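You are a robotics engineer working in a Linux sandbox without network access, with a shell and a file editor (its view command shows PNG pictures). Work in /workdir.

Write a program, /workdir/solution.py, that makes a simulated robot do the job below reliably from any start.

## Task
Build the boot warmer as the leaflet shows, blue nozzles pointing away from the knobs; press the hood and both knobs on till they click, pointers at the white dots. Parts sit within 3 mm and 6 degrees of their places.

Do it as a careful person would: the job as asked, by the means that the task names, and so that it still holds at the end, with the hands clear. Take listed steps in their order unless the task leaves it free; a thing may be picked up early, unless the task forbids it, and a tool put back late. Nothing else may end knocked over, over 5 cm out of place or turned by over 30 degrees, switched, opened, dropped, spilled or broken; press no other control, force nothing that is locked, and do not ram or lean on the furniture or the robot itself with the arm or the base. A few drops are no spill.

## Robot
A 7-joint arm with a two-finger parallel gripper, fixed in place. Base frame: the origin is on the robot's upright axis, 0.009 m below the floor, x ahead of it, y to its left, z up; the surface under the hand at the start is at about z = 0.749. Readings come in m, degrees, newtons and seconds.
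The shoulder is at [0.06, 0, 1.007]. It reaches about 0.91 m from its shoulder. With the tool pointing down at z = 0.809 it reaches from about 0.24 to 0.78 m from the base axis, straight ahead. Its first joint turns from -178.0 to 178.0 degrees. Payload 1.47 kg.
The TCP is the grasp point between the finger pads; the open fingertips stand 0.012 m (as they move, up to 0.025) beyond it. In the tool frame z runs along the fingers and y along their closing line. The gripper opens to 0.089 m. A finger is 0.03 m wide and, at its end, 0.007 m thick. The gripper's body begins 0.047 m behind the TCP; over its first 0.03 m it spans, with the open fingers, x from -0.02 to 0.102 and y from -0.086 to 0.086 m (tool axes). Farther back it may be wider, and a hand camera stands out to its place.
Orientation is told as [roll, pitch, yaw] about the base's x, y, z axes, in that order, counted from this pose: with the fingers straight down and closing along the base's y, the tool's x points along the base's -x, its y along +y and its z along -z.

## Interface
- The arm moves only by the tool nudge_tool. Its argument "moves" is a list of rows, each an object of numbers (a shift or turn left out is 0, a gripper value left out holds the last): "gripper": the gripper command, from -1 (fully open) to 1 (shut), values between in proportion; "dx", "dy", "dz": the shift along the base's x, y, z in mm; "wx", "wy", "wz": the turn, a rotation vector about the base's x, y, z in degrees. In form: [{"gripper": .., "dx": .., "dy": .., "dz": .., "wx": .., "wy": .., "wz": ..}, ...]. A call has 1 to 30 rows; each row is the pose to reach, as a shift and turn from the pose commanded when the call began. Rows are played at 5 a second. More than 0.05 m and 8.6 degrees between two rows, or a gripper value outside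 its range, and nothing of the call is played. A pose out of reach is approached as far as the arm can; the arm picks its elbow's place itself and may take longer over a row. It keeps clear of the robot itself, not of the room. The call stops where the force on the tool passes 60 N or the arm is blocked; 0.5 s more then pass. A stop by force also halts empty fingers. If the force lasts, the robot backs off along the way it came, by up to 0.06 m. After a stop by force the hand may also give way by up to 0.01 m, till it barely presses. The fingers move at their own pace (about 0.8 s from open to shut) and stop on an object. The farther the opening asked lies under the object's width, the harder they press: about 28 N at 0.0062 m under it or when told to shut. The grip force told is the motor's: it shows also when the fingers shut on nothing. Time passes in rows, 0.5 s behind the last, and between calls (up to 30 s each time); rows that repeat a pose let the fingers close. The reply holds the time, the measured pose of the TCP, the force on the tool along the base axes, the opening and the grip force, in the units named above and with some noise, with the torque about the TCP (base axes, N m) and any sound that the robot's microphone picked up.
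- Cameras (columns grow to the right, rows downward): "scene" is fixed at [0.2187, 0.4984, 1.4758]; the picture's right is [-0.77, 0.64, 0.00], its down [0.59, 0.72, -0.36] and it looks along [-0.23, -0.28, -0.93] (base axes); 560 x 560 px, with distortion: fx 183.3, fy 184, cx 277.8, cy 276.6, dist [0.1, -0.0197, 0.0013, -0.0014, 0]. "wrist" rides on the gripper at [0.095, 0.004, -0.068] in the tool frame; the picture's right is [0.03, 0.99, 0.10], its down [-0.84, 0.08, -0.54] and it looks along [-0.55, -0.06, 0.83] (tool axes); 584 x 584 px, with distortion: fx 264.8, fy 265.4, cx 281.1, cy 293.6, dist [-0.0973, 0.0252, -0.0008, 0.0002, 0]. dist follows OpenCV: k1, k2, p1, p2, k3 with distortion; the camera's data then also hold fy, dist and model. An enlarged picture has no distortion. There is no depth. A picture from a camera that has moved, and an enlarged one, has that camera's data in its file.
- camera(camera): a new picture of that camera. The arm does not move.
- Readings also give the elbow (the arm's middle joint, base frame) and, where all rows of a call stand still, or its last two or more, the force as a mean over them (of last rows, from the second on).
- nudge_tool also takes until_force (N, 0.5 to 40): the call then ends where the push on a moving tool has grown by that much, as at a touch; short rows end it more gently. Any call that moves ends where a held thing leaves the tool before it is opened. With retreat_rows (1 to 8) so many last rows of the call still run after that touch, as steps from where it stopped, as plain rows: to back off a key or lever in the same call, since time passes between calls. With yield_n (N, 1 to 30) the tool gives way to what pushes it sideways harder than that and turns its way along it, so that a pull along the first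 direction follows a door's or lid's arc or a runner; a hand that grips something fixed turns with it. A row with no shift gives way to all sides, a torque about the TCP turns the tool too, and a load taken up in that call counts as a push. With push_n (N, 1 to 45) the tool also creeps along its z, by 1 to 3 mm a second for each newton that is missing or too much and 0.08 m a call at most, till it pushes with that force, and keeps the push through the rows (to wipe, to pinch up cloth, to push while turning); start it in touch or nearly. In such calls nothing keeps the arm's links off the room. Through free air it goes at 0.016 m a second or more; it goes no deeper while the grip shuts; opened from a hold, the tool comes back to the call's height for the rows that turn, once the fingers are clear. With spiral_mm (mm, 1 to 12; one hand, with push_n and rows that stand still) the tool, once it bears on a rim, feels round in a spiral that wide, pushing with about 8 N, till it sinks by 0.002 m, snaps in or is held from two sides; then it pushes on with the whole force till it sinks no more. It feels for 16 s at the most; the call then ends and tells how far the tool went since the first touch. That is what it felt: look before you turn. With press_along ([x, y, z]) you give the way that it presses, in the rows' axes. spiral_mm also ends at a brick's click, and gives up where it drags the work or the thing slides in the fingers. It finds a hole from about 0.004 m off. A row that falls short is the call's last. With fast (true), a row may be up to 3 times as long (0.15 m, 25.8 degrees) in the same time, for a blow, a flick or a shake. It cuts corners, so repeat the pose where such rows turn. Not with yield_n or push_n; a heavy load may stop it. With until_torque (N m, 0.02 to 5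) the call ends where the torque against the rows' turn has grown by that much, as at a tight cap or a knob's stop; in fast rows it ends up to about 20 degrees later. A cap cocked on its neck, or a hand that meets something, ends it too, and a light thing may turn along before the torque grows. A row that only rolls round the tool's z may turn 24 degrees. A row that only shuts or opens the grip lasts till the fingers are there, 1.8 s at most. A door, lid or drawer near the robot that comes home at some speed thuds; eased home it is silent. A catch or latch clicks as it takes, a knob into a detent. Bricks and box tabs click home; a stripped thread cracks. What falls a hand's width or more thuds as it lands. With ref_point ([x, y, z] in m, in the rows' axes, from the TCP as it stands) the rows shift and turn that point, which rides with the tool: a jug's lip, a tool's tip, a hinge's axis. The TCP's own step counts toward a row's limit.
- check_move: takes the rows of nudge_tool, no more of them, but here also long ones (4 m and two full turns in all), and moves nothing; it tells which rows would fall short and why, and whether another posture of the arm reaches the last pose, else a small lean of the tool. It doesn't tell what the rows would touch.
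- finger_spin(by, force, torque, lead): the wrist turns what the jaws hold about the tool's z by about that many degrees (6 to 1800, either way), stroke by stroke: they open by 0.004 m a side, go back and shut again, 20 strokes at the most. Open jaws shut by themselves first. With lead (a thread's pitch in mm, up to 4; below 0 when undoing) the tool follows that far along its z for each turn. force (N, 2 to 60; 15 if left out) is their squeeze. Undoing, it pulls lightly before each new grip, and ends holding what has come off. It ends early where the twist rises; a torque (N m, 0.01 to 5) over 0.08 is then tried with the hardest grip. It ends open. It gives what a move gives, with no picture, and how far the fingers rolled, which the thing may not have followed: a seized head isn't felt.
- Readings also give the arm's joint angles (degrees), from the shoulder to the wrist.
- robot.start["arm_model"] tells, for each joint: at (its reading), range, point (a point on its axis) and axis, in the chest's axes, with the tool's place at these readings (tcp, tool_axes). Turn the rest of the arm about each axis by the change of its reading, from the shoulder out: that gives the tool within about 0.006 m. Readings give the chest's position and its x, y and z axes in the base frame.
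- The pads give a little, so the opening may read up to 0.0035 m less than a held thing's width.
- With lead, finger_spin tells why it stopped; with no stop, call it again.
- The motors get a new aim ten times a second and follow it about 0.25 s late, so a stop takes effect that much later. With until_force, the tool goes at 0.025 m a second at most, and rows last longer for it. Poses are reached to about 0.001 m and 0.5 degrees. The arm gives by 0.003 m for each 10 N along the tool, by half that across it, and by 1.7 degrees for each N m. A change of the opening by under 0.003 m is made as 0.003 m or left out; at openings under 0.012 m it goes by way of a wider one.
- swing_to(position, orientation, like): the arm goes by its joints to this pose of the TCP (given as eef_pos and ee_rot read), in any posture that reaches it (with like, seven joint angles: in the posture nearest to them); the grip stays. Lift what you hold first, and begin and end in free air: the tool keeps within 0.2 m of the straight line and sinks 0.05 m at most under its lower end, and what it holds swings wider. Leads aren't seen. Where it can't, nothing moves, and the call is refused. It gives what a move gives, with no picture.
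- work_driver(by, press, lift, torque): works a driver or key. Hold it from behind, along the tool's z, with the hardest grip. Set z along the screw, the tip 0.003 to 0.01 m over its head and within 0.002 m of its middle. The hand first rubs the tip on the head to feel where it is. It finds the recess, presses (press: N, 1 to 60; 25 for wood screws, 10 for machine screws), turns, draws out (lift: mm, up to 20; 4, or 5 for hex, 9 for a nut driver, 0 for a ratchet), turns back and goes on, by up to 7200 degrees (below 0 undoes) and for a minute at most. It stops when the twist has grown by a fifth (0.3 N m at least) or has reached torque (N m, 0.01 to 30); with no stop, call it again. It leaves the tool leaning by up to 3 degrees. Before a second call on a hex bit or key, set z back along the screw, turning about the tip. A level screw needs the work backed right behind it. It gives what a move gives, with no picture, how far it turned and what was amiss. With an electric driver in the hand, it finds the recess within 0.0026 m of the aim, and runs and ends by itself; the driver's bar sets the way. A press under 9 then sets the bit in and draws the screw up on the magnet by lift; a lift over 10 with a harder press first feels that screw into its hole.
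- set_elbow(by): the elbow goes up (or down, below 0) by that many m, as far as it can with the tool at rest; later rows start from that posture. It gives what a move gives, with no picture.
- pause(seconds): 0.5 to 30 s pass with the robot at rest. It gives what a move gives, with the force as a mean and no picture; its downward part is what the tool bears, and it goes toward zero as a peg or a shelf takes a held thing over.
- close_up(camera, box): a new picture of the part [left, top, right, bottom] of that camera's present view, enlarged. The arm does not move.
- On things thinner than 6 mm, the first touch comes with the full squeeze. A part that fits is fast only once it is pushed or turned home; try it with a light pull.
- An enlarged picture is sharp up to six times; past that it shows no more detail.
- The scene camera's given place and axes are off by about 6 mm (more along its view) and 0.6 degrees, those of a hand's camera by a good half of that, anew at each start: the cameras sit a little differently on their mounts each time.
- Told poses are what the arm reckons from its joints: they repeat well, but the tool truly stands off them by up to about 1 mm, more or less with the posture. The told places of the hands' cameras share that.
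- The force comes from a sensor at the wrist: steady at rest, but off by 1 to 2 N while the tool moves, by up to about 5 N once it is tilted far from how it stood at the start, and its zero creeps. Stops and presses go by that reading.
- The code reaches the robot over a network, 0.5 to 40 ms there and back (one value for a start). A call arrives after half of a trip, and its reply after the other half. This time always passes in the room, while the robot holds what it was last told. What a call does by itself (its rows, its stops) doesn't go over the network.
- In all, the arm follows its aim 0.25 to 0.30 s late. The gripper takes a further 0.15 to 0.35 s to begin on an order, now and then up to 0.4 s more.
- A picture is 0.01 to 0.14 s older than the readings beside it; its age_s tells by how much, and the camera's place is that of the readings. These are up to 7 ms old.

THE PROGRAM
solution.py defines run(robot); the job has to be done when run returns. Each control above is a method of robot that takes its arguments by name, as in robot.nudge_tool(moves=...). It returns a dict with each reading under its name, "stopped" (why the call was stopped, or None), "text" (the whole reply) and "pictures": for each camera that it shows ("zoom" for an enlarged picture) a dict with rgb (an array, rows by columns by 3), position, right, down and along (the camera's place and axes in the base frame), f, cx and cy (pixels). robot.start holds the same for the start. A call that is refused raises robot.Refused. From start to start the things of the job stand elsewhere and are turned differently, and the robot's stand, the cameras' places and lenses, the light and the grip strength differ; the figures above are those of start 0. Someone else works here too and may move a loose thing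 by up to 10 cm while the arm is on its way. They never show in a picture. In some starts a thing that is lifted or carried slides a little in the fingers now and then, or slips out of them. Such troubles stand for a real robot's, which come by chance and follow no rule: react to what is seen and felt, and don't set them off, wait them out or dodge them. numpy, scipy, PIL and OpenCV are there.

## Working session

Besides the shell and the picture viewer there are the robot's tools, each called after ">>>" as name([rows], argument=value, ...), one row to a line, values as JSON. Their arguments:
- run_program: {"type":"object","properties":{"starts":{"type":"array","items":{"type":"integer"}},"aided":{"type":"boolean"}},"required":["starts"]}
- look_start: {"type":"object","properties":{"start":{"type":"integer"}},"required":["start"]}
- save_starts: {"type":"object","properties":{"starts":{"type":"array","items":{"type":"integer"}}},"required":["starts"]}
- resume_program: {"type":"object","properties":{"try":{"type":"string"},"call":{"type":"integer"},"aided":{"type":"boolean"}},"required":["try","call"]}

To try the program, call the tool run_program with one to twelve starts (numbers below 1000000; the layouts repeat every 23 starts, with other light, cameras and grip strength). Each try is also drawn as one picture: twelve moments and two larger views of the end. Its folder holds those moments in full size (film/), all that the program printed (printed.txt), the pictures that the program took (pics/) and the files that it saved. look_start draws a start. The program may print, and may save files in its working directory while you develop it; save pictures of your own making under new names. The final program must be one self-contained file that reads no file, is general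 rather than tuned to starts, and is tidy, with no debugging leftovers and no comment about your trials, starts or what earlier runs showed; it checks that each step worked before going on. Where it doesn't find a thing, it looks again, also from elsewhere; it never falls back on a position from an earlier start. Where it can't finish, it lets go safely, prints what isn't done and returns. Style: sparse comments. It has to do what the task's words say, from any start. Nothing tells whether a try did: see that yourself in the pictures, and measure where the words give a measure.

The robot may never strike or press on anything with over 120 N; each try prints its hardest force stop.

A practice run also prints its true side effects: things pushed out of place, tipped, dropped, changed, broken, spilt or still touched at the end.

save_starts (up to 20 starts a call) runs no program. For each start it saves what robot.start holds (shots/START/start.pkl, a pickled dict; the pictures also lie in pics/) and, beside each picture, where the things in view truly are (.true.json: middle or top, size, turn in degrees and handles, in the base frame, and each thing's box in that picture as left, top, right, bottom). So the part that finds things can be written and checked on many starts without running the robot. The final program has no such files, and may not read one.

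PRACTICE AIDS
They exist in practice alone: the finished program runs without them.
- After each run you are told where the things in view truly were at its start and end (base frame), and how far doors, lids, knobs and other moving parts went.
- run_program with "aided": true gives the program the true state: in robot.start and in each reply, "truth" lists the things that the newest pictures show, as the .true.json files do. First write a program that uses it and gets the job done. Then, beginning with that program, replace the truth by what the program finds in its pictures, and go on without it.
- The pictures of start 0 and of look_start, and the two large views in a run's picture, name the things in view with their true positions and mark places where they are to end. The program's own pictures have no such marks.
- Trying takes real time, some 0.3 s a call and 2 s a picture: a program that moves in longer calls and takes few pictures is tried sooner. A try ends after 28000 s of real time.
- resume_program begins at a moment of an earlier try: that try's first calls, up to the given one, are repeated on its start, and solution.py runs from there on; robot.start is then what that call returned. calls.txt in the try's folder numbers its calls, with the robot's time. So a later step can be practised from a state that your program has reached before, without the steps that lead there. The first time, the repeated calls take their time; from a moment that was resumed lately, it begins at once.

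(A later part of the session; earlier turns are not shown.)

```bash
cd /workdir && cat src/c_vision.py
```

```text
# ---------------------------------------------------------------- seeing

# How far a fit may shift (mm) and turn (degrees) a part.
STANDING = (3, 3, 0.3, 0.2, 0.2, 10)
FREE = (3, 3, 3, 8, 8, 8)


def camera_pose(picture):
    axes = np.c_[picture['right'], picture['down'], picture['along']]
    return frame(picture['position'], Rotation.from_matrix(axes).as_matrix())


def sized(pose, scale):
    """Maps a shape's millimetres into the world."""
    return pose @ np.diag([scale * MM] * 3 + [1])


class Lens:
    def __init__(self, picture):
        self.focal = np.array([picture['f'], picture.get('fy', picture['f'])])
        self.centre = np.array([picture['cx'], picture['cy']])
        self.dist = picture.get('dist')
        self.size = np.array(picture['rgb'].shape[1::-1])

    def project(self, local):
        flat = np.clip(local[..., :2] / np.maximum(local[..., 2:], 1e-3), -8, 8)
        if self.dist is not None:
            k1, k2, p1, p2, k3 = self.dist
            r2 = np.minimum((flat ** 2).sum(-1, keepdims=True), 3.5)
            flat = flat * (1 + r2 * (k1 + r2 * (k2 + r2 * k3)) + 2 * (flat @ (p2, p1))[..., None]) + r2 * (p2, p1)
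        return flat * self.focal + self.centre


class View:
    """A picture, with the camera's place corrected by its mounting error."""

    def __init__(self, picture, error=np.eye(4), hand=(), warmth=0.7):
        self.lens = Lens(picture)
        self.told = camera_pose(picture)
        self.image = cv2.GaussianBlur(picture['rgb'].astype(np.float32), (0, 0), 0.7) + 14
        self.tone = np.log(self.image)
        self.hand = hand        # corners of the boxes that block the view
        self.warmth = warmth    # red over blue of the table top
        self.cache = {}
        self.correct(error)

    def correct(self, error):
        self.pose = self.told @ error
        self.inverse = np.linalg.inv(self.pose)
        self.eye = self.pose[:3, 3]
        self.clear = np.zeros(self.tone.shape[:2], np.uint8)
        self.clear[3:-3, 3:-3] = 1
        for corners in self.hand:
            self.cover(corners)

    def project(self, points):
        return self.lens.project(apply(self.inverse, points))

    def pixel(self, point):
        """The size of a pixel at that point."""
        return max(apply(self.inverse, point)[2], 0.02) / self.lens.focal[0]

    def at(self, image, pixels):
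        index = np.clip(pixels + 0.5, 0, self.lens.size - 1).astype(int)
        return image[index[..., 1], index[..., 0]]

    def sees(self, points):
        return self.at(self.clear, self.project(points)) > 0

    def on_level(self, pixels, z):
        """The points at height z that these pixels show."""
        (fx, fy), (cx, cy) = self.lens.focal, self.lens.centre
        flat = cv2.undistortPoints(np.array(pixels, float)[:, None], np.array([[fx, 0, cx], [0, fy, cy], [0, 0, 1]]), self.lens.dist)
        rays = np.c_[flat[:, 0], np.ones(len(flat))] @ self.pose[:3, :3].T
        return self.eye + rays * (z - self.eye[2]) / np.minimum(rays[:, 2:], -1e-3)

    def shows(self, colour, points):
        """Which of the points show this colour, and which show at all."""
        if colour not in self.cache:
            red, blue = self.tone[..., 0] - self.tone[..., 1], self.tone[..., 2] - self.tone[..., 1]
            grey = (red - blue < 0.8 * self.warmth) & (red - blue > -0.45) & (abs(red + blue) < 0.4)
            self.cache.update({
                'blue': blue - red > 0.4,
                'green': (red < -0.15) & (blue < -0.15),
                'red': (red > 0.3) & (red + blue > 0.15),
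                'orange': (red > 0.22) & (blue < -0.25) & (red - blue > max(0.7, self.warmth)),
                'grey': grey,
                'grey or yellow': grey | ((abs(red) < 0.35) & (blue < -0.3 - red))})
        pixels = self.project(points)
        seen = self.at(self.clear, pixels) > 0
        return self.at(self.cache[colour], pixels) & seen, seen

    def cover(self, points):
        """Marks what lies behind the hull of these points as hidden."""
        local = apply(self.inverse, points)
        if (local[:, 2] > 0.005).all():
            cv2.fillConvexPoly(self.clear, cv2.convexHull(self.lens.project(local).astype(np.int32)), 0)

    def grain(self, blur):
        """Direction of the edges, as vectors of the doubled angle that saturate with contrast."""
        blur = round(max(blur, 0.5) * 2) / 2
        if blur not in self.cache:
            tone = cv2.GaussianBlur(self.tone, (0, 0), 0.3 + blur / 4)
            gx, gy = (cv2.Sobel(tone, -1, *d, scale=1 / 8) for d in ((1, 0), (0, 1)))
            tensor = np.dstack([(gx * gx - gy * gy).sum(2), 2 * (gx * gy).sum(2), (gx * gx + gy * gy).sum(2)])
            tensor = cv2.GaussianBlur(tensor / np.sqrt(tensor[..., 2:] + 1e-3), (0, 0), blur)
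            self.cache[blur] = tensor[..., :2] / (tensor[..., 2:] + 0.1 / (1 + blur))
        return self.cache[blur]

    def trace(self, shape, model):
        """A shape's visible edge points, with their pixels and normals in this picture."""
        points, tangents = shape.outline(apply(np.linalg.inv(model), self.eye))
        pixels = self.project(apply(model, points))
        along = self.project(apply(model, points + 0.1 * tangents)) - pixels
        return points, pixels, unit(along)[:, ::-1] * (1, -1)

    def edges_near(self, pixels, normals, reach):
        """For each pixel, how far along its normal the best edge lies, and how clear it is."""
        steps = np.arange(-np.ceil(reach) - 1, np.ceil(reach) + 1.1, 0.5)
        probe = (pixels[:, None] + steps[:, None] * normals[:, None]).astype(np.float32)
        aside = (normals[:, None, ::-1] * (1, -1)).astype(np.float32)
        left, right = (cv2.remap(self.image, probe + d, None, cv2.INTER_CUBIC, borderMode=cv2.BORDER_REPLICATE)
                       for d in (aside, -aside))
        level = (left + right) / 2
        change = level[:, 2:] - level[:, :-2]
        across = np.linalg.norm(change, axis=2)
        lengthwise = np.linalg.norm(left - right, axis=2)[:, 2:-2] / 2
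        low, mid, high = across[:, :-2], across[:, 1:-1], across[:, 2:]
        contrast = np.linalg.norm(change[:, 1:-1] / level[:, 2:-2], axis=2)
        clarity = contrast ** 2 / (contrast ** 2 + 0.04 ** 2) * ((mid >= low) & (mid > high) & (lengthwise < 0.6 * mid))
        where = steps[2:-2] + 0.25 * (high - low) / np.maximum(2 * mid - low - high, 1e-6)
        best = (clarity * contrast ** 0.3 * np.exp(-(steps[2:-2] / reach) ** 2)).argmax(1)
        rows = np.arange(len(pixels))
        return np.clip(where[rows, best], -2 * reach, 2 * reach), clarity[rows, best] * self.at(self.clear, pixels)


def scan(view, shape, model, shifts, slack):
    """How well the outline matches at each shift of the model, give or take slack."""
    scores = np.zeros(len(shifts))
    tile = 0.1 * np.linalg.norm(model[:3, 3] + shifts.mean(0) - view.eye)
    _, tiles = np.unique(np.round(shifts / tile) @ (1, 1e3, 1e6), return_inverse=True)
    field = view.grain(0.7 * slack / view.pixel(model[:3, 3] + shifts.mean(0))) * view.clear[..., None]
    for t in range(tiles.max() + 1):
        group = np.flatnonzero(tiles == t)
        points, _, normals = view.trace(shape, shifted(model, shifts[group].mean(0)))
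        some = slice(None, None, len(points) // 70 + 1)
        nx, ny = normals[some].T
        found = view.at(field, view.project(apply(model, points[some]) + shifts[group, None]))
        scores[group] = (found[..., 0] @ (nx * nx - ny * ny) + found[..., 1] @ (2 * nx * ny)) / max(len(nx), 1)
    return scores


def align(shape, views, models, spread, reach):
    """Fits parameters x, expected to be 0 +- spread, so that the shape at models(x) lies on each view's edges."""
    spread = np.array(spread, float)
    x = np.zeros(len(spread))
    for reach in [reach] + [max(reach * 0.6 ** i, 1.5) for i in range(int(np.log(max(reach, 2)) * 2) + 1)]:
        matches = []
        for view, model in zip(views, models(x)):
            points, pixels, normals = view.trace(shape, model)
            where, clarity = view.edges_near(pixels, normals, reach)
            matches.append((view, points, pixels + where[:, None] * normals, normals, clarity))
        clarity = np.concatenate([match[4] for match in matches])

        def misses(x):
            return np.concatenate([((view.project(apply(model, points)) - edge) * normals).sum(1)
                                   for (view, points, edge, normals, _), model in zip(matches, models(x))])

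        miss = misses(x)
        slope = np.array([misses(x + step) - miss for step in np.eye(len(x)) * 1e-3]).T * 1e3
        step = np.zeros(len(x))
        for soft in (1, 0.6, 0.4, 0.33):
            weight = clarity / (1 + ((miss + slope @ step) / (soft * reach)) ** 2) / (4 + reach)
            step = -np.linalg.solve(slope.T @ (slope * weight[:, None]) + np.diag(spread ** -2),
                                    slope.T @ (weight * miss) + x / spread ** 2)
        x += step
    return x


def support(view, shape, model, slack=0.3 * MM):
    """The share of the unhidden outline that lies on edges, and the share that is unhidden."""
    _, pixels, normals = view.trace(shape, model)
    reach = max(1.0, slack / view.pixel(model[:3, 3]))
    where, clarity = view.edges_near(pixels, normals, reach)
    seen = view.at(view.clear, pixels)
    return (clarity * (abs(where) < reach)).sum() / max(seen.sum(), 1), seen.mean()


def agreement(views, shape, model, slack):
    """How well the pictures bear the model out, from 0 to 1."""
    fit, seen = np.transpose([support(view, shape, model, slack) for view in views])
    return fit @ seen / (seen.sum() + 0.05)


def peaks(points, scores, apart, count):
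    """Indices of the best points that keep their distance from better ones."""
    left, best = np.argsort(-scores), []
    while len(left) and len(best) < count:
        best.append(left[0])
        left = left[np.linalg.norm(points[left] - points[left[0]], axis=1) > apart]
    return best


def disc(radius, step):
    ticks = np.arange(-int(radius / step), int(radius / step) + 1) * step
    points = grid(ticks, ticks, [0])
    return points[np.linalg.norm(points, axis=1) <= radius * 1.001]


def slide(pose, x):
    """The pose shifted by x[:3] mm and turned by x[3] degrees about the vertical."""
    return frame(pose[:3, 3] + x[:3] * MM, rotation(z=x[3]) @ pose[:3, :3])


def fit_base(view, pose, scale, slack):
    """The base's pose and size from one picture, and how well it fits."""
    options = []
    shifts = disc(slack, slack / 3)
    for turn, size in itertools.product((-150 * slack, 0, 150 * slack), (1 - 3 * slack, 1, 1 + 3 * slack)):
        turned = pose @ upright((0, 0, 0), turn)
        scores = scan(view, BASE, sized(turned, scale * size), shifts, slack / 3)
        options.append((scores.max(), shifted(turned, shifts[scores.argmax()]), scale * size))
    _, pose, scale = max(options, key=lambda option: option[0])
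    x = align(BASE, [view], lambda x: [sized(slide(pose, x), scale * (1 + x[4] / 100))], (9, 9, 0.01, 4, 4),
              max(3, slack / 3 / view.pixel(pose[:3, 3])))
    pose, scale = slide(pose, x), scale * (1 + x[4] / 100)
    fit, seen = support(view, BASE, sized(pose, scale), 1.5 * MM)
    return pose, scale, fit * min(1, seen / 0.6)


def spot_base(view, level):
    """Looks for the base round each red spot; its rough pose and size, or None."""
    redness = view.tone[..., 0] - view.tone[..., 1:].max(2)
    contrast = redness - cv2.medianBlur(np.clip(redness * 100 + 100, 0, 255).astype(np.uint8), 31) / 100 + 1
    count, _, stats, centres = cv2.connectedComponentsWithStats(((contrast > 0.25) & (view.clear > 0)).astype(np.uint8))
    spots = view.on_level(centres, level + DECK * MM)
    deck = grid((-135, -70, 0, 80, 135), (-8, 12), [DECK])
    options = []
    for spot, area in zip(spots[1:], stats[1:, cv2.CC_STAT_AREA]):
        if not 8 * MM < np.sqrt(area) * view.pixel(spot) < 32 * MM or np.linalg.norm(spot[:2]) > 1.0:
            continue
        for yaw, scale in itertools.product(range(0, 360, 4), (0.94, 1.0, 1.06)):
            pose = upright(spot, yaw) @ frame(-RED_DISC * scale * MM)
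            if view.shows('grey', apply(sized(pose, scale), deck))[0].mean() >= 0.7:
                options.append((scan(view, BASE, sized(pose, scale), np.zeros((1, 3)), 7 * MM)[0], pose, scale))
    options.sort(key=lambda option: -option[0])
    fits = [fit_base(view, pose, scale, 8 * MM) for _, pose, scale in options[:3]]
    pose, scale, fit = max(fits, key=lambda f: f[2], default=(None, None, 0))
    return (pose, scale) if fit > 0.55 else None


def spot_leaflet(views, places):
    """The leaflet's sized pose, found by its dark panel and its rules, or None."""
    dark = on_leaflet(*grid((0.67, 0.8, 0.93), (0.05, 0.15)).T) * MM
    light = on_leaflet(*grid((0.3, 0.58, 0.635, 0.97), (0.06, 0.22)).T) * MM
    options = []
    for yaw in range(0, 360, 4):
        axes = rotation(z=yaw)
        near = places[unit(places[:, :2]) @ axes[:2, 1] > 0.3]
        for view in views:
            shade = view.at(view.tone[..., 1], view.project(near[:, None] + np.r_[dark, light] @ axes.T))
            good = near[np.sort(shade[:, 6:], 1)[:, 1] - np.sort(shade[:, :6], 1)[:, 3] > 0.45]
            if len(good):
                scores = scan(view, LEAFLET, sized(frame(axes=axes), 1), good, 10 * MM)
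                options.append((scores.max(), frame(good[scores.argmax()], axes)))
    fits = [fit_leaflet(views, pose) for _, pose in sorted(options, key=lambda option: -option[0])[:4]]
    fit, model = max(fits, key=lambda f: f[0], default=(0, None))
    return model if fit > 0.3 else None


def fit_leaflet(views, pose):
    def model(x):
        return sized(slide(pose, x), 1 + x[4] / 100)

    found = model(align(LEAFLET, views, lambda x: [model(x)] * len(views), (15, 15, 1, 4, 3), 8))
    return agreement(views, LEAFLET, found, 4 * MM), found


class Part:
    def __init__(self, kind, pose, scale):
        self.kind = kind
        self.pose = pose
        self.scale = scale
        self.handled = False
        self.restaged = False

    def points(self, local):
        return apply(sized(self.pose, self.scale), local)

    @property
    def skin(self):
        return self.points(self.kind.skin)

    @property
    def middle(self):
        return self.points(self.kind.middle)

    @property
    def tilt(self):
        return angle_between(self.pose[:3, 2], UP)

    def overlaps(self, other):
        a, b = self.kind.shape, other.kind.shape
        gaps = np.linalg.norm(self.points(a.centres[3:-3, None]) - other.points(b.centres[3:-3]), axis=2)
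        return (gaps < 0.7 * self.scale * MM * (a.radii[3:-3, None] + b.radii[3:-3])).any()

    def holds(self, points):
        """Which of the points lie well inside the part."""
        shape = self.kind.shape
        local = apply(np.linalg.inv(sized(self.pose, self.scale)), points)
        inside = np.linalg.norm(local - self.kind.middle, axis=1) < 60
        rays = local[inside, None] - shape.centres[2:-2]
        inside[inside] = ((abs((rays * shape.axes[2:-2]).sum(2)) < 1.5) & (np.linalg.norm(rays, axis=2) < shape.radii[2:-2] - 3)).any(1)
        return inside

    def error(self, goal):
        """How far the part stands beside and above the goal, and how far it is turned where that matters."""
        error = np.linalg.inv(goal) @ self.pose
        return np.linalg.norm(error[:2, 3]), error[2, 3], heading(error[:3, 0]) * self.kind.keyed

    def stands_on(self, goal):
        aside, rise, _ = self.error(goal)
        return aside < 0.003 and self.tilt < 8 and abs(rise) < self.kind.entry * self.scale * MM

    def fit(self, views, spread, slack, axes=np.eye(3)):
        """Moves the part onto the pictures' edges; spread tells its freedom along and about these axes."""
        views = [view for view in views if view.sees(self.skin).mean() > 0.2]
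        if views:
            pivot = frame(self.middle, axes)
            local = np.linalg.inv(pivot) @ self.pose
            reach = max(2.0, slack / np.mean([view.pixel(self.middle) for view in views]))
            x = align(self.kind.shape, views, lambda x: [sized(pivot @ offset(x) @ local, self.scale)] * len(views), spread, reach)
            self.pose = pivot @ offset(x) @ local

    def slide_onto(self, views, poses, shifts):
        """Takes the best of these poses at the best of these shifts."""
        scores = np.array([sum(scan(view, self.kind.shape, sized(pose, self.scale), shifts, MM) for view in views) for pose in poses])
        i, j = np.unravel_index(scores.argmax(), scores.shape)
        self.pose = shifted(poses[i], shifts[j])

    def flipped(self):
        return Part(self.kind, self.pose @ frame(self.kind.height * self.scale * MM * UP, rotation(y=180)), self.scale)

    def top_tones(self, views, radii):
        """The brightness on 90 spokes of the top at these radii, or None if no view faces the top."""
        probes = self.points(spokes(90)[:, None] * np.array(radii)[:, None] + (0, 0, self.kind.height))
        tones = [np.median(view.at(view.tone, view.project(probes))[..., 1:], (1, 2)) for view in views
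                 if view.sees(probes).all() and angle_between(view.eye - self.middle, self.pose[:3, 2]) < 70]
        return np.mean(tones, 0) if tones else None

    def pointer(self, views):
        """How clearly a white line shows on a knob's top, and the pose with +y along that line."""
        white = self.top_tones(views, range(6, 12))
        if white is None:
            return 0.15, self.pose
        ridge = np.mean([np.roll(white - np.maximum(np.roll(white, 8), np.roll(white, -8)), i) for i in range(-2, 3)], 0)
        return ridge.max(), self.pose @ upright((0, 0, 0), 4 * ridge.argmax() - 90)

    def vents(self, views):
        """How clearly the ring of dark holes shows on a cartridge's top, and the pose."""
        ring = self.top_tones(views, [5.9])
        return 0.4 if ring is None else np.ptp(np.percentile(ring, (20, 80))), self.pose

    def find_top(self, views, spread):
        """Decides which end is the top, for parts whose ends look much alike, and where a pointer points."""
        other = self.flipped()
        if self.kind in (*KNOBS, CARTRIDGE):
            mark = Part.pointer if self.kind in KNOBS else Part.vents
            self.pose = max(mark(self, views), mark(other, views), key=lambda found: found[0])[1]
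            self.fit(views, spread, MM)
        elif self.kind in (HOOD, PIPE):
            other.fit(views, spread, 2 * MM)
            if other.match(views, 0.5 * MM) > self.match(views, 0.5 * MM):
                self.pose = other.pose
        elif self.kind is FILTER and self.tilt > 100:
            self.pose = other.pose

    def match(self, views, slack):
        return agreement(views, self.kind.shape, sized(self.pose, self.scale), slack)


def resting(kind, axes, scale):
    """The pose of a part with these axes that lies on z = 0 with its middle over the origin."""
    return frame(-scale * MM * np.r_[(axes @ kind.middle)[:2], (kind.skin @ axes[2]).min()], axes)


def lying(kind):
    """The ways a part lies by itself on a level top."""
    return [rotation(y=tip) for tip in {BOOT: (0, -92, 92), GLOVE: (0, 96), PIPE: (0, 90, 180)}.get(kind, (0, 90))]


def leaning(kind):
    """The ways it may lean on other things."""
    tips = range(15, 180 if kind.height > 50 else 91, 15)
    if kind is not BOOT:
        return [rotation(y=tip) for tip in tips]
    return [rotation(y=tip) @ rotation(z=roll) for tip in tips[1::2] for roll in range(0, 360, 30)]


def sightings(views, kind, scale, places, attitudes, count):
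    """Likely poses of such a part resting on one of these places, each with its match."""
    def coloured(points):
        hits, seen = zip(*(view.shows(kind.colour, points) for view in views))
        return np.array(hits), np.array(seen)

    parts, scores = [], []
    for attitude in attitudes:
        hits, seen = coloured(places + apply(sized(resting(kind, attitude, scale), scale), kind.middle))
        likely = places[hits.sum(0) > 0.55 * seen.sum(0)]
        for yaw in range(0, 360, 12 if kind is BOOT or abs(attitude[2, 2]) < 0.999 else 360):
            pose = resting(kind, rotation(z=yaw) @ attitude, scale)
            hits, seen = coloured(likely[:, None] + apply(sized(pose, scale), kind.core))
            good = (hits.sum((0, 2)) > 0.65 * seen.sum((0, 2))) & (hits.sum((0, 2)) > 8)
            seen, total = seen[:, good].mean(2), np.zeros(good.sum())
            for view, share in zip(views, seen):
                if share.any():
                    total[share > 0] += scan(view, kind.shape, sized(pose, scale), likely[good][share > 0], 3 * MM)
            total /= seen.sum(0) + 0.7
            for i in peaks(likely[good], total, 0.02, count):
                parts.append(Part(kind, shifted(pose, likely[good][i]), scale))
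                scores.append(total[i])
    ends = np.array([part.points(kind.core[[0, -1]]).ravel() for part in parts])
    parts = [parts[i] for i in peaks(ends, np.array(scores), 0.03, count)]
    for part in parts:
        part.fit(views, FREE if len(attitudes) > 1 else STANDING, 4 * MM)
    return [(part.match(views, 1.2 * MM), part) for part in parts]


def choose(candidates, wanted, least):
    """The best matching parts that don't overlap, and the kinds still wanted after that."""
    chosen, wanted = [], list(wanted)
    for match, part in sorted(candidates, key=lambda candidate: -candidate[0]):
        if match > least and part.kind in wanted and not any(part.overlaps(other) for other in chosen):
            chosen.append(part)
            wanted.remove(part.kind)
    return chosen, wanted
```

```bash
cd /workdir && cat src/d_arm.py
```

```text
# ---------------------------------------------------------------- the arm

FULL_OPENING = 0.0888
FINGER_PLAY = 0.011     # opening beyond a part's width, to take it or let it go
PAD_LENGTH = 0.038
PAD_HALF_WIDTH = 0.015
PALM = 0.047
MAST = np.array([-0.10, 0.17, 0.0])     # the post on the robot's own stand
BESIDE_MAST = 98.0                      # how far the first joint may turn towards it


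class Trouble(Exception):
    """A step went wrong; the job goes on after a fresh look."""


class NoWay(Trouble):
    pass


def fingertip(opening):
    """How far the fingertips stand beyond the TCP; they swing forward as they close."""
    return np.sqrt(0.055 ** 2 - (opening / 2 - 0.009) ** 2) - 0.030


def hand_boxes(opening, closed=None):
    """Boxes round the +y half of the hand, for all openings from this one down to closed."""
    closed = opening if closed is None else closed
    inner, a = closed / 2 / MM, opening / 2 / MM
    tip = fingertip(closed) / MM
    knuckle = 54 + 0.75 * a
    return MM * np.array([
        [(-15.5, inner, tip - 42), (15.5, a + 7, tip)],
        [(-9, inner + 2, tip - 44), (9, a + 14, tip - 10)],
        [(-14, inner + 4, tip - 54), (14, a + 23, tip - 42)],
        [(-14, min(inner + 4, 17), tip - 68), (14, a + 35, tip - 54)],
        [(-8, 20, -90), (8, knuckle, -33 - 0.45 * inner)],
        [(-24, 0, -80), (24, 53, -47)],
        [(-38, 0, -200), (38, 55, -80)],
        [(-58, 0, -126), (-30, 30, -80)],
        [(70, 0, -104), (122, 24, -60)],
        [(30, 0, -132), (80, 12, -88)]])


def box_distance(boxes, points):
    outside = np.maximum(boxes[:, 0] - points[:, None], points[:, None] - boxes[:, 1])
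    return np.linalg.norm(np.maximum(outside, 0), axis=2) + np.minimum(outside.max(2), 0)


def box_corners(boxes):
    """Corners of each box and of its mirror image in y."""
    pick = grid((0, 1), (0, 1), (0, 1)).astype(bool)
    corners = np.where(pick, boxes[:, None, 1], boxes[:, None, 0])
    return np.concatenate([corners, corners * (1, -1, 1)])


def tool_axes(facing, lean=0.0):
    """Fingers down and the camera looking towards facing; the fingers lean that way too."""
    return rotation(z=facing) @ rotation(y=-lean) @ DOWN_AXES


class Kinematics:
    def __init__(self, start):
        model = start['arm_model']
        chest = frame(start['chest position'], np.transpose(start['chest axes']))
        self.zero = np.array(model['at'])
        self.limits = np.array(model['range']) + (8, -8)
        self.limits[3, 0] = 38
        self.points = apply(chest, model['point'])
        self.axes = unit(np.array(model['axis']) @ chest[:3, :3].T)
        self.tool = chest @ frame(model['tcp'], np.transpose(model['tool_axes']))
        self.shoulder = self.points[1]

    def polar(self, points):
        flat = (points - self.shoulder)[..., :2]
        return np.linalg.norm(flat, axis=-1), heading(flat)

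    def point_at(self, radius, bearing, z):
        return np.r_[self.shoulder[:2], z] + radius * rotation(z=bearing)[:, 0]

    def forward(self, joints):
        """Tool poses, joint points and joint axes for rows of joint angles."""
        chain = np.tile(np.eye(4), (len(joints), 1, 1))
        link = chain.copy()
        points, axes = [], []
        for point, axis, angle in zip(self.points, self.axes, np.radians(joints - self.zero).T):
            points.append(chain[:, :3, :3] @ point + chain[:, :3, 3])
            axes.append(chain[:, :3, :3] @ axis)
            link[:, :3, :3] = Rotation.from_rotvec(angle[:, None] * axis).as_matrix()
            link[:, :3, 3] = point - link[:, :3, :3] @ point
            chain = chain @ link
        return chain @ self.tool, np.stack(points, 1), np.stack(axes, 1)

    def solve(self, poses):
        """Elbow-up joint angles for the poses, and how awkward they are (inf: out of reach)."""
        poses = np.reshape(poses, (-1, 4, 4))
        _, bearing = self.polar(poses[:, :3, 3] - 0.25 * poses[:, :3, 2])
        joints = np.tile([0.0, 5, 0, 115, 0, 60, 0], (len(poses), 1))
        joints[:, 0] = bearing
        joints[:, 6] = wrap(bearing - heading(poses[:, :3, 1]) - 90)
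        freedom = np.tile([1, 1, 0.03, 1, 1, 1, 1], (len(poses), 1))
        miss = np.ones(len(poses))
        for _ in range(30):
            busy = miss > 1e-4
            if not busy.any():
                break
            now, points, axes = self.forward(joints[busy])
            turn = Rotation.from_matrix(poses[busy, :3, :3] @ now[:, :3, :3].transpose(0, 2, 1)).as_rotvec()
            error = np.c_[poses[busy, :3, 3] - now[:, :3, 3], 0.3 * turn]
            miss[busy] = np.linalg.norm(error, axis=1)
            slope = np.concatenate([np.cross(axes, now[:, None, :3, 3] - points), 0.3 * axes], 2)
            weighted = slope * freedom[busy, :, None]
            normal = slope.transpose(0, 2, 1) @ weighted + 2e-5 * np.eye(6)
            step = np.degrees(weighted @ np.linalg.solve(normal, error[..., None]))[..., 0]
            joints[busy] += step / np.maximum(1, abs(step).max(1, keepdims=True) / 25)
            freedom[joints[:, 0] > BESIDE_MAST, :3] = (0, 1, 1)
            joints[:, 0] = np.minimum(joints[:, 0], BESIDE_MAST)
            joints[:, 3] = np.maximum(joints[:, 3], 30)
        joints[:, 6] = wrap(joints[:, 6])
        spare = np.minimum(joints - self.limits[:, 0], self.limits[:, 1] - joints).min(1)
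        strain = (np.maximum(0, 1 - spare / 20) + np.maximum(0, abs(joints[:, 4]) - 45) / 45
                  + (1 - joints[:, 5] / 15).clip(0, 1) / 2 + np.maximum(0, bearing - BESIDE_MAST + 6) / 5)
        return joints, np.where((miss < 1e-3) & (spare > 0) & (abs(joints[:, [2, 4]]) < (50, 115)).all(1), strain, np.inf)

    def reachable(self, poses):
        return [(pose, joints) for pose, joints, strain in zip(poses, *self.solve(poses)) if np.isfinite(strain)]


class Arm:
    """Motion, gripper and readings."""

    def __init__(self, robot):
        self.robot = robot
        self.kin = Kinematics(robot.start)
        self.holding = False
        self.clicked = False
        self.opening = FULL_OPENING
        self.read(robot.start)

    def read(self, reply):
        self.tool = frame(reply['eef_pos'], Rotation.from_euler('xyz', reply['ee_rot'], degrees=True).as_matrix() @ DOWN_AXES)
        self.joints = np.array(reply['joint angles'])
        self.force = np.array(reply.get('mean force', reply['force']))
        before, self.opening = self.opening, reply['opening']
        self.stopped = reply['stopped']
        heard = str(reply.get('heard'))
        self.clicked = 'snap' in heard or 'click' in heard or (self.clicked and 'pop' not in heard)
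        if self.holding and (self.opening < 0.012 or 'left the tool' in reply['text']):
            self.set_opening(before + FINGER_PLAY)
            self.rest()
            raise Trouble('the part slipped out of the fingers')

    def row(self, pose):
        values = np.r_[(pose[:3, 3] - self.tool[:3, 3]) / MM, turn_between(self.tool, pose)]
        return dict(zip(('dx', 'dy', 'dz', 'wx', 'wy', 'wz'), values.tolist()))

    def shift(self, by):
        self.nudge([self.row(shifted(self.tool, by))])

    def nudge(self, rows, **options):
        self.read(self.robot.nudge_tool(moves=rows, **options))

    def follow(self, poses, step=0.045, **options):
        """Goes through the poses on straight lines; False if it was stopped."""
        path = [self.tool]
        for pose in poses:
            start, turn = path[-1], turn_between(path[-1], pose)
            count = int(max(distance(start, pose) / step, np.linalg.norm(turn) / 7.8)) + 1
            path += [frame(start[:3, 3] + t * (pose - start)[:3, 3], rotation(*turn * t) @ start[:3, :3])
                     for t in np.arange(1, count + 1) / count]
        path = path[1:]
        while path:
            leg = list(itertools.takewhile(lambda p: np.linalg.norm(turn_between(self.tool, p)) < 120, path[:30]))
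            self.nudge([self.row(pose) for pose in leg], **options)
            if self.stopped or distance(self.tool, leg[-1]) > 0.012:
                return False
            path = path[len(leg):]
        return True

    def move(self, pose, step=0.03):
        for _ in range(3):
            self.follow([pose], step)
            if self.stopped:
                raise Trouble('the arm was stopped')
            if distance(self.tool, pose) < 0.002 and np.linalg.norm(turn_between(self.tool, pose)) < 1:
                return
        raise Trouble('the arm did not get there')

    def settle(self, pose, point=(0, 0, 0), tolerance=0.25 * MM):
        """Trims the pose until this point of the tool stands where it would in that pose."""
        for _ in range(4):
            error = apply(pose, point) - apply(self.tool, point)
            if np.linalg.norm(error[:2]) < tolerance and abs(error[2]) < 3 * tolerance:
                return
            self.shift(error)

    def press(self, idle, depth, most, enough):
        """Pushes straight down step by step, giving way sideways, till enough(push) or a limit; then eases off.

        idle is the force reading without contact. Returns the last push.
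        """
        aim, floor = self.tool[:3, 3], self.tool[2, 3] - depth
        push = self.force - idle
        for _ in range(50):
            if enough(push[2]) or np.linalg.norm(push) > most or self.tool[2, 3] < floor:
                break
            step = np.r_[0.25 * push[:2], -min(most / 15, 1.8)] * MM
            self.shift(step)
            if self.stopped:
                return most
            aim, push = aim + step, self.force - idle
        self.nudge([self.row(shifted(self.tool, (self.tool[:3, 3] - aim) * share)) for share in (0.3, 0.6, 1)])
        return push[2]

    def swing(self, joints):
        pose = self.kin.forward(joints[None])[0][0]
        angles = Rotation.from_matrix(pose[:3, :3] @ DOWN_AXES).as_euler('xyz', degrees=True)
        try:
            self.read(self.robot.swing_to(position=pose[:3, 3].tolist(), orientation=angles.tolist(), like=joints.tolist()))
        except self.robot.Refused:
            return self.follow(self.kin.forward(spaced(self.joints, joints, 12)[1:])[0])
        return not self.stopped

    def rest(self):
        self.nudge([{'dz': 0}] * 2)

    def set_opening(self, opening):
        self.holding = False
        if abs(opening - self.opening) > 0.0015:
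            self.nudge([{'gripper': float(np.clip(1 - 2 * opening / FULL_OPENING, -1, 1))}])


class HandCamera:
    def __init__(self, robot, arm):
        picture = robot.start['pictures']['wrist']
        self.robot, self.arm = robot, arm
        self.lens = Lens(picture)
        self.mount = np.linalg.inv(arm.tool) @ camera_pose(picture)
        self.error = np.eye(4)
        self.warmth = 0.7

    def look(self, points=None):
        """A new view: the whole picture, or enlarged round these points."""
        if points is None:
            picture = self.robot.camera(camera='wrist')['pictures']['wrist']
        else:
            pixels = self.lens.project(apply(np.linalg.inv(self.arm.tool @ self.mount @ self.error), points))
            half = np.clip(np.ptp(pixels, axis=0).max() / 2 + 20, 50, self.lens.size.min() / 2 - 2)
            middle = np.clip((pixels.min(0) + pixels.max(0)) / 2, half, self.lens.size - half)
            box = np.r_[middle - half, middle + half].astype(int).tolist()
            picture = self.robot.close_up(camera='wrist', box=box)['pictures']['zoom']
        return View(picture, self.error, apply(self.arm.tool, box_corners(hand_boxes(self.arm.opening)[:6])), self.warmth)

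    def aimed_at(self, target, facing, lean, distance):
        """The tool pose from which the target shows just clear of the fingers."""
        axes = tool_axes(facing, lean)
        return frame(target - axes @ apply(self.mount, (0, -0.15 * distance, distance)), axes)
```

```bash
cd /workdir && cat src/e_plan.py
```

```text
# ---------------------------------------------------------------- planning

TABLE_GUESS = 0.745
OVER_PARTS = 0.12       # nothing loose stands this high
HOVER = 0.028           # from a held part's foot to its seat while both are measured
STAND_OFF = 0.06        # from a grip to where the hand looks at the part
TILTS = (*range(-165, -60, 15), *range(-60, 61, 10), *range(75, 181, 15))
STEEP = 0.45            # the fingers always point down by at least this much
NO_GRIP_YET = 9.0       # the cost of a push after which the part still can't be gripped
NO_LOAD = np.zeros((0, 3))
SPINS = np.array([upright((0, 0, 0), angle) for angle in range(0, 360, 15)])


class Bench:
    """What is known of the table and of the things on it."""

    def __init__(self, kin):
        self.kin = kin
        self.base = None
        self.scale = 1.0
        self.leaflet = None
        self.level = TABLE_GUESS
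        self.footings = []      # where things have stood; the table spans at least these
        self.loose = []
        self.filled = []

    def on_base(self, local):
        return apply(sized(self.base, self.scale), local)

    def seat_pose(self, seat):
        return frame(self.on_base(seat[1]), self.base[:3, :3])

    def seated(self, seat):
        return Part(seat[0], self.seat_pose(seat), self.scale)

    def parts(self):
        return self.loose + [self.seated(seat) for seat in self.filled]

    def places(self, step, near, far, sweep):
        """A grid on the table, within these distances from the shoulder and this angle from the base."""
        places = disc(far, step) + np.r_[self.kin.shoulder[:2], self.level]
        radius, bearing = self.kin.polar(places)
        return places[(radius > near) & (abs(wrap(bearing - self.kin.polar(self.base[:3, 3])[1])) < sweep)]

    def obstacles(self, but=None):
        points = [0.09 * spokes(24) + self.kin.point_at(0, 0, self.level + z) for z in np.arange(0, 0.36, 0.03)]
        points += [0.04 * spokes(12) + MAST + z * UP for z in self.level + np.arange(0, 0.8, 0.03)]
        if self.base is not None:
            points.append(self.on_base(BASE_SKIN))
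        if self.leaflet is not None:
            points.append(apply(self.leaflet, LEAFLET_SKIN))
        return np.vstack(points + [part.skin for part in self.parts() if part is not but])

    def clearance(self, poses, joints, boxes, but=None, load=NO_LOAD):
        """The room, up to 3 cm, that hand, forearm and load (points in the tool's frame) have at each pose."""
        points = self.obstacles(but).astype(np.float32)
        tall = points[points[:, 2] > self.level + 0.06][::5]
        boxes = (boxes + np.array([[-3 * MM], [3 * MM]]) * (np.arange(len(boxes)) > 1)[:, None, None]).astype(np.float32)
        low, high = boxes.min((0, 1)) - 0.03, boxes.max((0, 1)) + 0.03
        room = lowest(poses, boxes, load) - self.level
        tree = KDTree(points) if len(load) else None
        for i, (pose, links) in enumerate(zip(poses.astype(np.float32), self.kin.forward(joints)[1])):
            local = (points - pose[:3, 3]) @ pose[:3, :3]
            local[:, 1] = abs(local[:, 1])
            local = local[local[:, 2] < high[2]]
            hand = box_distance(boxes, local[((local > low) & (local < high)).all(1)])
            limb = np.vstack([spaced(links[3], links[5], 0.06), apply(pose, [(0, 0, -0.22), (0, 0, -0.3)])])
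            room[i] = min(room[i], hand.min(initial=0.03), cdist(limb, tall).min() - 0.07)
            if tree:
                room[i] = min(room[i], tree.query(apply(pose, load), distance_upper_bound=0.04)[0].min() - 4 * MM)
        return room

    def rate(self, poses, boxes, but=None):
        """What it costs to work at each pose; inf where it can't be done."""
        costs = np.where(poses[:, 2, 2] < -STEEP, 0.0, np.inf)
        for stage, share in ((poses, 0.6), (backed_off(poses), 0.2), (frame(STAND_OFF * UP) @ poses, 0.2)):
            some = np.flatnonzero(np.isfinite(costs))
            joints, strain = self.kin.solve(stage[some])
            costs[some] += share * strain
            some, joints = some[np.isfinite(strain)], joints[np.isfinite(strain)]
            if len(some):
                room = self.clearance(stage[some], joints, boxes, but)
                costs[some] += np.where(room > 1.5 * MM, share * 7 * MM / np.maximum(room, MM), np.inf)
        return costs

    def route(self, start, joints, goal, boxes, load):
        """The lowest clear way: for each end the poses that lead up from it, and the joint angles at their top."""
        heights = self.level + np.arange(OVER_PARTS, 0.46, 0.035)
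        spans = {(0, 1): 0, (0, 0.6): 0.12, (0.46, 0.6): 0.14, (0, 0.48): 0.16, (0, 0.38): 0.19}
        options = sorted(itertools.product(heights, spans), key=lambda option: option[0] + spans[option[1]])
        for margin, (height, span) in itertools.product((0.012, 0.003), options):
            legs = [self.ascent(end, height, span, margin, boxes, load) for end in (start, goal)]
            if all(legs):
                (up, first), (down, last) = legs
                first[6] = joints[6] + wrap(first[6] - joints[6])
                sweep = spaced(first, last, 2)
                if self.clearance(self.kin.forward(sweep)[0], sweep, boxes, load=load).min() > margin:
                    return up, (first, last), down[::-1]
        raise NoWay('there is no clear way')

    def ascent(self, end, height, span, margin, boxes, load):
        """Poses that lift the hand above this height and into this span of radii, and the last joint angles; or None."""
        radius, bearing = self.kin.polar(end[:3, 3])
        rise = max(height - lowest(end[None], boxes, load)[0], 0)
        tops = [frame(self.kin.point_at(np.clip(radius, *span) + step, bearing, end[2, 3] + rise), end[:3, :3])
                for step in (0, -0.02, 0.03, -0.05, 0.07, -0.09, -0.14, -0.2)]
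        corners = [shifted(end, rise * share * UP) for share in (1, 0.7, 0.4, 0)]
        for top, joints in itertools.islice(self.kin.reachable(tops), 1):
            for corner, _ in self.kin.reachable(corners):
                points = np.r_[spaced(end[:3, 3], corner[:3, 3], 0.012), spaced(corner[:3, 3], top[:3, 3], 0.012)]
                poses = np.array([frame(point, end[:3, :3]) for point in points])
                room = self.clearance(poses, np.tile(joints, (len(poses), 1)), boxes, load=load)
                if room.min() > min(room[0] - 2 * MM, margin):
                    return [corner] * bool(min(distance(corner, end), distance(corner, top)) > 0.005) + [top], joints
        return None

    def over_table(self, points):
        return Delaunay(np.array(self.footings)[:, :2]).find_simplex(points[..., :2]) >= 0

    def free_spots(self, part):
        """Bare places within easy reach, roomiest first."""
        spots = self.places(0.015, 0.36, 0.7, 70)
        spots = spots[self.over_table(spots)]
        room = cdist(spots[:, :2], self.obstacles(part)[::4, :2]).min(1)
        spots, room = spots[room > 0.05], room[room > 0.05]
        merit = np.minimum(room, 0.13) - 0.05 * np.linalg.norm(spots - part.middle, axis=1) - 0.3 * abs(self.kin.polar(spots)[0] - 0.55)
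        return [spots[i] for i in peaks(spots, merit, 0.1, 4)]


def lowest(poses, boxes, load):
    return (np.r_[box_corners(boxes).reshape(-1, 3), load] @ poses[:, 2, :3].T + poses[:, 2, 3]).min(0)


def width_of(part):
    return 2 * part.kind.radius * part.scale * MM


def working_boxes(part):
    return hand_boxes(width_of(part) + FINGER_PLAY, width_of(part))


def backed_off(poses):
    return poses @ frame((0, 0, -STAND_OFF))


def holds_on(part, band, floor):
    """Yields (cost, hold, spin): the tool stands at band.pose @ SPINS[spin] @ hold in the part's frame.

    The fingers stay clear of what the part rests on, and above floor in the part's own frame.
    """
    size = part.scale * MM
    tip = fingertip(width_of(part))
    corners = box_corners(working_boxes(part)[:2]).reshape(-1, 3)
    spun = band.pose(size) @ SPINS
    skins = [apply(np.linalg.inv(pose), part.kind.skin[::2] * size) for pose in spun]
    ground = part.skin[:, 2].min()
    for tilt in TILTS:
        axes = tool_axes(0, tilt)
        places = grid(np.arange(-30, 31, 2), [0], np.arange(-30, band.length + 36)) * MM
        local = (np.arange(0, band.length * size, MM)[:, None] * UP - places[:, None]) @ axes
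        bite = tip - local[..., 2]
        touching = (abs(local[..., 0]) < PAD_HALF_WIDTH - 3 * MM) & (bite > MM) & (bite < PAD_LENGTH)
        places, local, bite, touching = (a[touching.sum(1) >= 5] for a in (places, local, bite, touching))
        aside = (local[..., 0] * touching).sum(1) / touching.sum(1)
        cost = (band.cost + (9 / touching.sum(1)) ** 2 + 2 * (aside / PAD_HALF_WIDTH) ** 2
                + (5 * MM / (bite * touching).max(1)) ** 2 + min(abs(tilt) / 45, 1.5) ** 2 * (1 + 2 * part.kind.clicks))
        x, _, z = (places @ axes).T
        for spin in np.flatnonzero((part.pose @ spun)[:, 2, :3] @ axes[:, 2] < -STEEP):
            pose, skin = spun[spin], skins[spin] @ axes
            room = np.minimum(*(places @ up[:3] + (corners @ axes.T @ up[:3]).min() + up[3] - under
                                for up, under in ((pose[2], floor), ((part.pose @ pose)[2], ground))))
            bulge = skin[abs(skin[:, 1]) > band.radius * size + 0.2 * MM]
            pinched = ((abs(bulge[:, 0] - x[:, None]) < PAD_HALF_WIDTH + 2 * MM) & (bulge[:, 2] - z[:, None] < tip + 2 * MM)).any(1)
            fits = np.flatnonzero((room > 2.5 * MM) & (z - skin[:, 2].min() < PALM - 3 * MM) & ~pinched)
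            for i in {fits[np.argmin(cost[fits] + 2 * MM / room[fits] - shy * room[fits])] for shy in (4, 120) if len(fits)}:
                yield cost[i], frame(places[i], axes), spin


def grips_on(part, floor):
    """Each grip's cost, the tool's pose in the part's frame, and that pose without its spin."""
    return [(cost, band.pose(part.scale * MM) @ SPINS[spin] @ hold, hold)
            for band in part.kind.bands for cost, hold, spin in holds_on(part, band, floor)]


class Way:
    """Poses to which a part may be brought, best first; floor is how far down the part the fingers may reach."""

    def __init__(self, goals, floor, keyed, final=False):
        self.goals, self.floor, self.keyed, self.final = goals, floor, keyed, final


def ways(bench, part, seat):
    """Yields the way to the seat, if there is one, then those to places where the part can be gripped anew."""
    def laid(spot, yaw, tip, lift):
        axes = rotation(z=bench.kin.polar(spot)[1] + yaw) @ rotation(y=tip)
        return shifted(resting(kind, axes, part.scale), spot + lift)

    kind, goal = part.kind, bench.seat_pose(seat) if seat else bench.base
    lifts = np.outer((0, 5, 10), MM * UP)
    if seat:
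        goals = [shifted(goal, lift) for lift in lifts] if kind.sunk < 0 else [goal]
        yield Way(goals, kind.sunk * part.scale * MM, kind.keyed, final=True)
    spots, bent = bench.free_spots(part), kind is BOOT
    if not spots:
        return
    turns = np.array(sorted(range(-180, 180, 30), key=abs))
    yaws = turns + heading(goal[:3, 0]) - bench.kin.polar(goal[:3, 3])[1] if bent else [0]
    yield Way([laid(spot, yaw, 0, 0) for spot in spots for yaw in yaws], 0, bent)
    attitudes = [(yaw, tip) for tip in (15, 30) for yaw in turns] if kind in KNOBS else [(yaw, 0) for yaw in yaws]
    yield Way([laid(spot, *attitude, lift) for lift in lifts for attitude in attitudes for spot in spots], -10 * MM, bent)
    for tip in ([-92 * np.sign(part.pose[2, 0])] if bent else [90, 180]):
        places = [(spot, turn, tip) for spot in spots for turn in (turns if tip < 180 else [0])]
        sample = Part(kind, laid(*places[0], 0), part.scale)
        grips = np.array([grip for _, grip, _ in grips_on(sample, -10 * MM if tip < 180 else -1)])
        grips = grips[(sample.pose @ grips)[:, 2, 2] > -0.9]
        grips = grips[::len(grips) // 30 + 1]
        costs = np.array([bench.rate(laid(*place, 0) @ grips, working_boxes(part), part).min() for place in places])
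        yield Way([laid(*places[i], lift) for i in np.argsort(costs) if costs[i] < np.inf for lift in lifts], -1, bent)


def best_way(bench, part, seat, plan, awkward):
    """The most direct way whose plan costs less than awkward, or else the cheapest; with that plan."""
    least, best = np.inf, (None, None)
    for way in ways(bench, part, seat):
        cost, found = plan(way)
        if cost < least - 1:
            least, best = cost, (way, found)
        if least < (awkward if way.final and not part.restaged else np.inf):
            break
    return best


def plan_grip(bench, part, way):
    """The cost and the grip for the way's first goal that the part can be brought to; (inf, None) if none."""
    boxes = working_boxes(part)
    options = grips_on(part, way.floor)
    if not options:
        return np.inf, None
    costs, grips, holds = map(np.array, zip(*options))
    costs = costs + bench.rate(part.pose @ grips, boxes, part)
    costs, grips, holds = (a[np.isfinite(costs)] for a in (costs, grips, holds))
    if not len(costs):
        return np.inf, None
    if way.keyed:
        puts, which = grips[:, None], np.arange(len(grips))
    else:
        holds, which = np.unique(holds, axis=0, return_inverse=True)
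        puts = SPINS @ holds[:, None]
    for goal in way.goals:
        total = costs + bench.rate(goal @ puts.reshape(-1, 4, 4), boxes, part).reshape(len(puts), -1).min(1)[which.ravel()]
        if np.isfinite(total).any():
            return total.min(), grips[total.argmin()]
    return np.inf, None


def plan_end(bench, part, grip, way):
    """The cost and the part's pose for the way's first goal that this grip allows; (inf, None) if none."""
    for goal in way.goals:
        ends = goal @ (SPINS[:1] if way.keyed else SPINS)
        costs = bench.rate(ends @ grip, working_boxes(part), part)
        if np.isfinite(costs).any():
            return costs.min(), ends[costs.argmin()]
    return np.inf, None


def plan_shove(bench, part):
    """The cost, start and stroke of the best push with shut fingers towards a place where the part can be gripped."""
    grips = np.array([grip for _, grip, _ in grips_on(part, -1)]).reshape(-1, 4, 4)
    grips = grips[::len(grips) // 40 + 1]
    others = bench.obstacles(part)
    others = others[(others[:, 2] < part.skin[:, 2].max()) & (others[:, 2] > part.skin[:, 2].min() + 3 * MM)]
    options = []
    for way in spokes(24) @ bench.base[:3, :3].T:
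        starts, costs = pushing_poses(bench, part, way)
        for step in range(1, 21):
            by = way * step * 0.01
            moved = Part(part.kind, shifted(part.pose, by), part.scale)
            if moved.holds(others).any() or not len(starts):
                break
            if step % 2 == 0:
                costs = np.maximum(costs, bench.rate(frame(by) @ starts, hand_boxes(0), part))
                starts, costs = starts[np.isfinite(costs)], costs[np.isfinite(costs)]
            if step % 4 == 0 and len(starts) and bench.over_table(moved.middle):
                after = bench.rate(moved.pose @ grips, working_boxes(part), part).min(initial=NO_GRIP_YET)
                room = min(cdist(moved.skin[::9], others).min(), 0.04)
                options.append((after + 0.3 * costs.min() + 0.08 * step + 30 * (0.04 - room), starts[costs.argmin()], by))
    return min(options, key=lambda option: option[0], default=(np.inf, None, None))


def pushing_poses(bench, part, way):
    """The best few poses in which the shut fingers stand just behind the part, and their costs."""
    boxes, skin, poses = hand_boxes(0), part.skin[::5], []
    centre = skin.mean(0)
    outward = rotation(z=bench.kin.polar(centre)[1])
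    leans = [outward @ rotation(x=x, y=y) @ outward.T for x, y in ((0, 0), (0, -25), (0, -50), (0, 20), (25, 0), (-25, 0))]
    for z, turn, lean in itertools.product((skin[:, 2].min() + 0.005, centre[2]), range(0, 360, 45), leans):
        pose = frame(centre, lean @ tool_axes(heading(way) + turn)) @ frame(-fingertip(0) * UP)
        pose = shifted(pose, (z - lowest(pose[None], boxes, NO_LOAD)[0]) * UP)
        for _ in range(20):
            local = apply(np.linalg.inv(pose), skin)
            gap = box_distance(boxes, np.c_[local[:, 0], abs(local[:, 1]), local[:, 2]]).min()
            if gap > 4 * MM and (centre - apply(pose, fingertip(0) * UP)) @ way > 0.015:
                poses.append(pose)
                break
            pose = shifted(pose, -way * 0.004)
    poses = np.reshape([shifted(pose, aside * np.cross(UP, way)) for aside in (0, 0.008, -0.008) for pose in poses], (-1, 4, 4))
    costs = bench.rate(poses, boxes) + 3 * (1 + poses[:, 2, 2]) + 50 * (lowest(poses, boxes, NO_LOAD) - skin[:, 2].min())
    costs[len(costs) // 3:] += 1
    best = [i for i in np.argsort(costs)[:10] if costs[i] < np.inf]
    return poses[best], costs[best]
```

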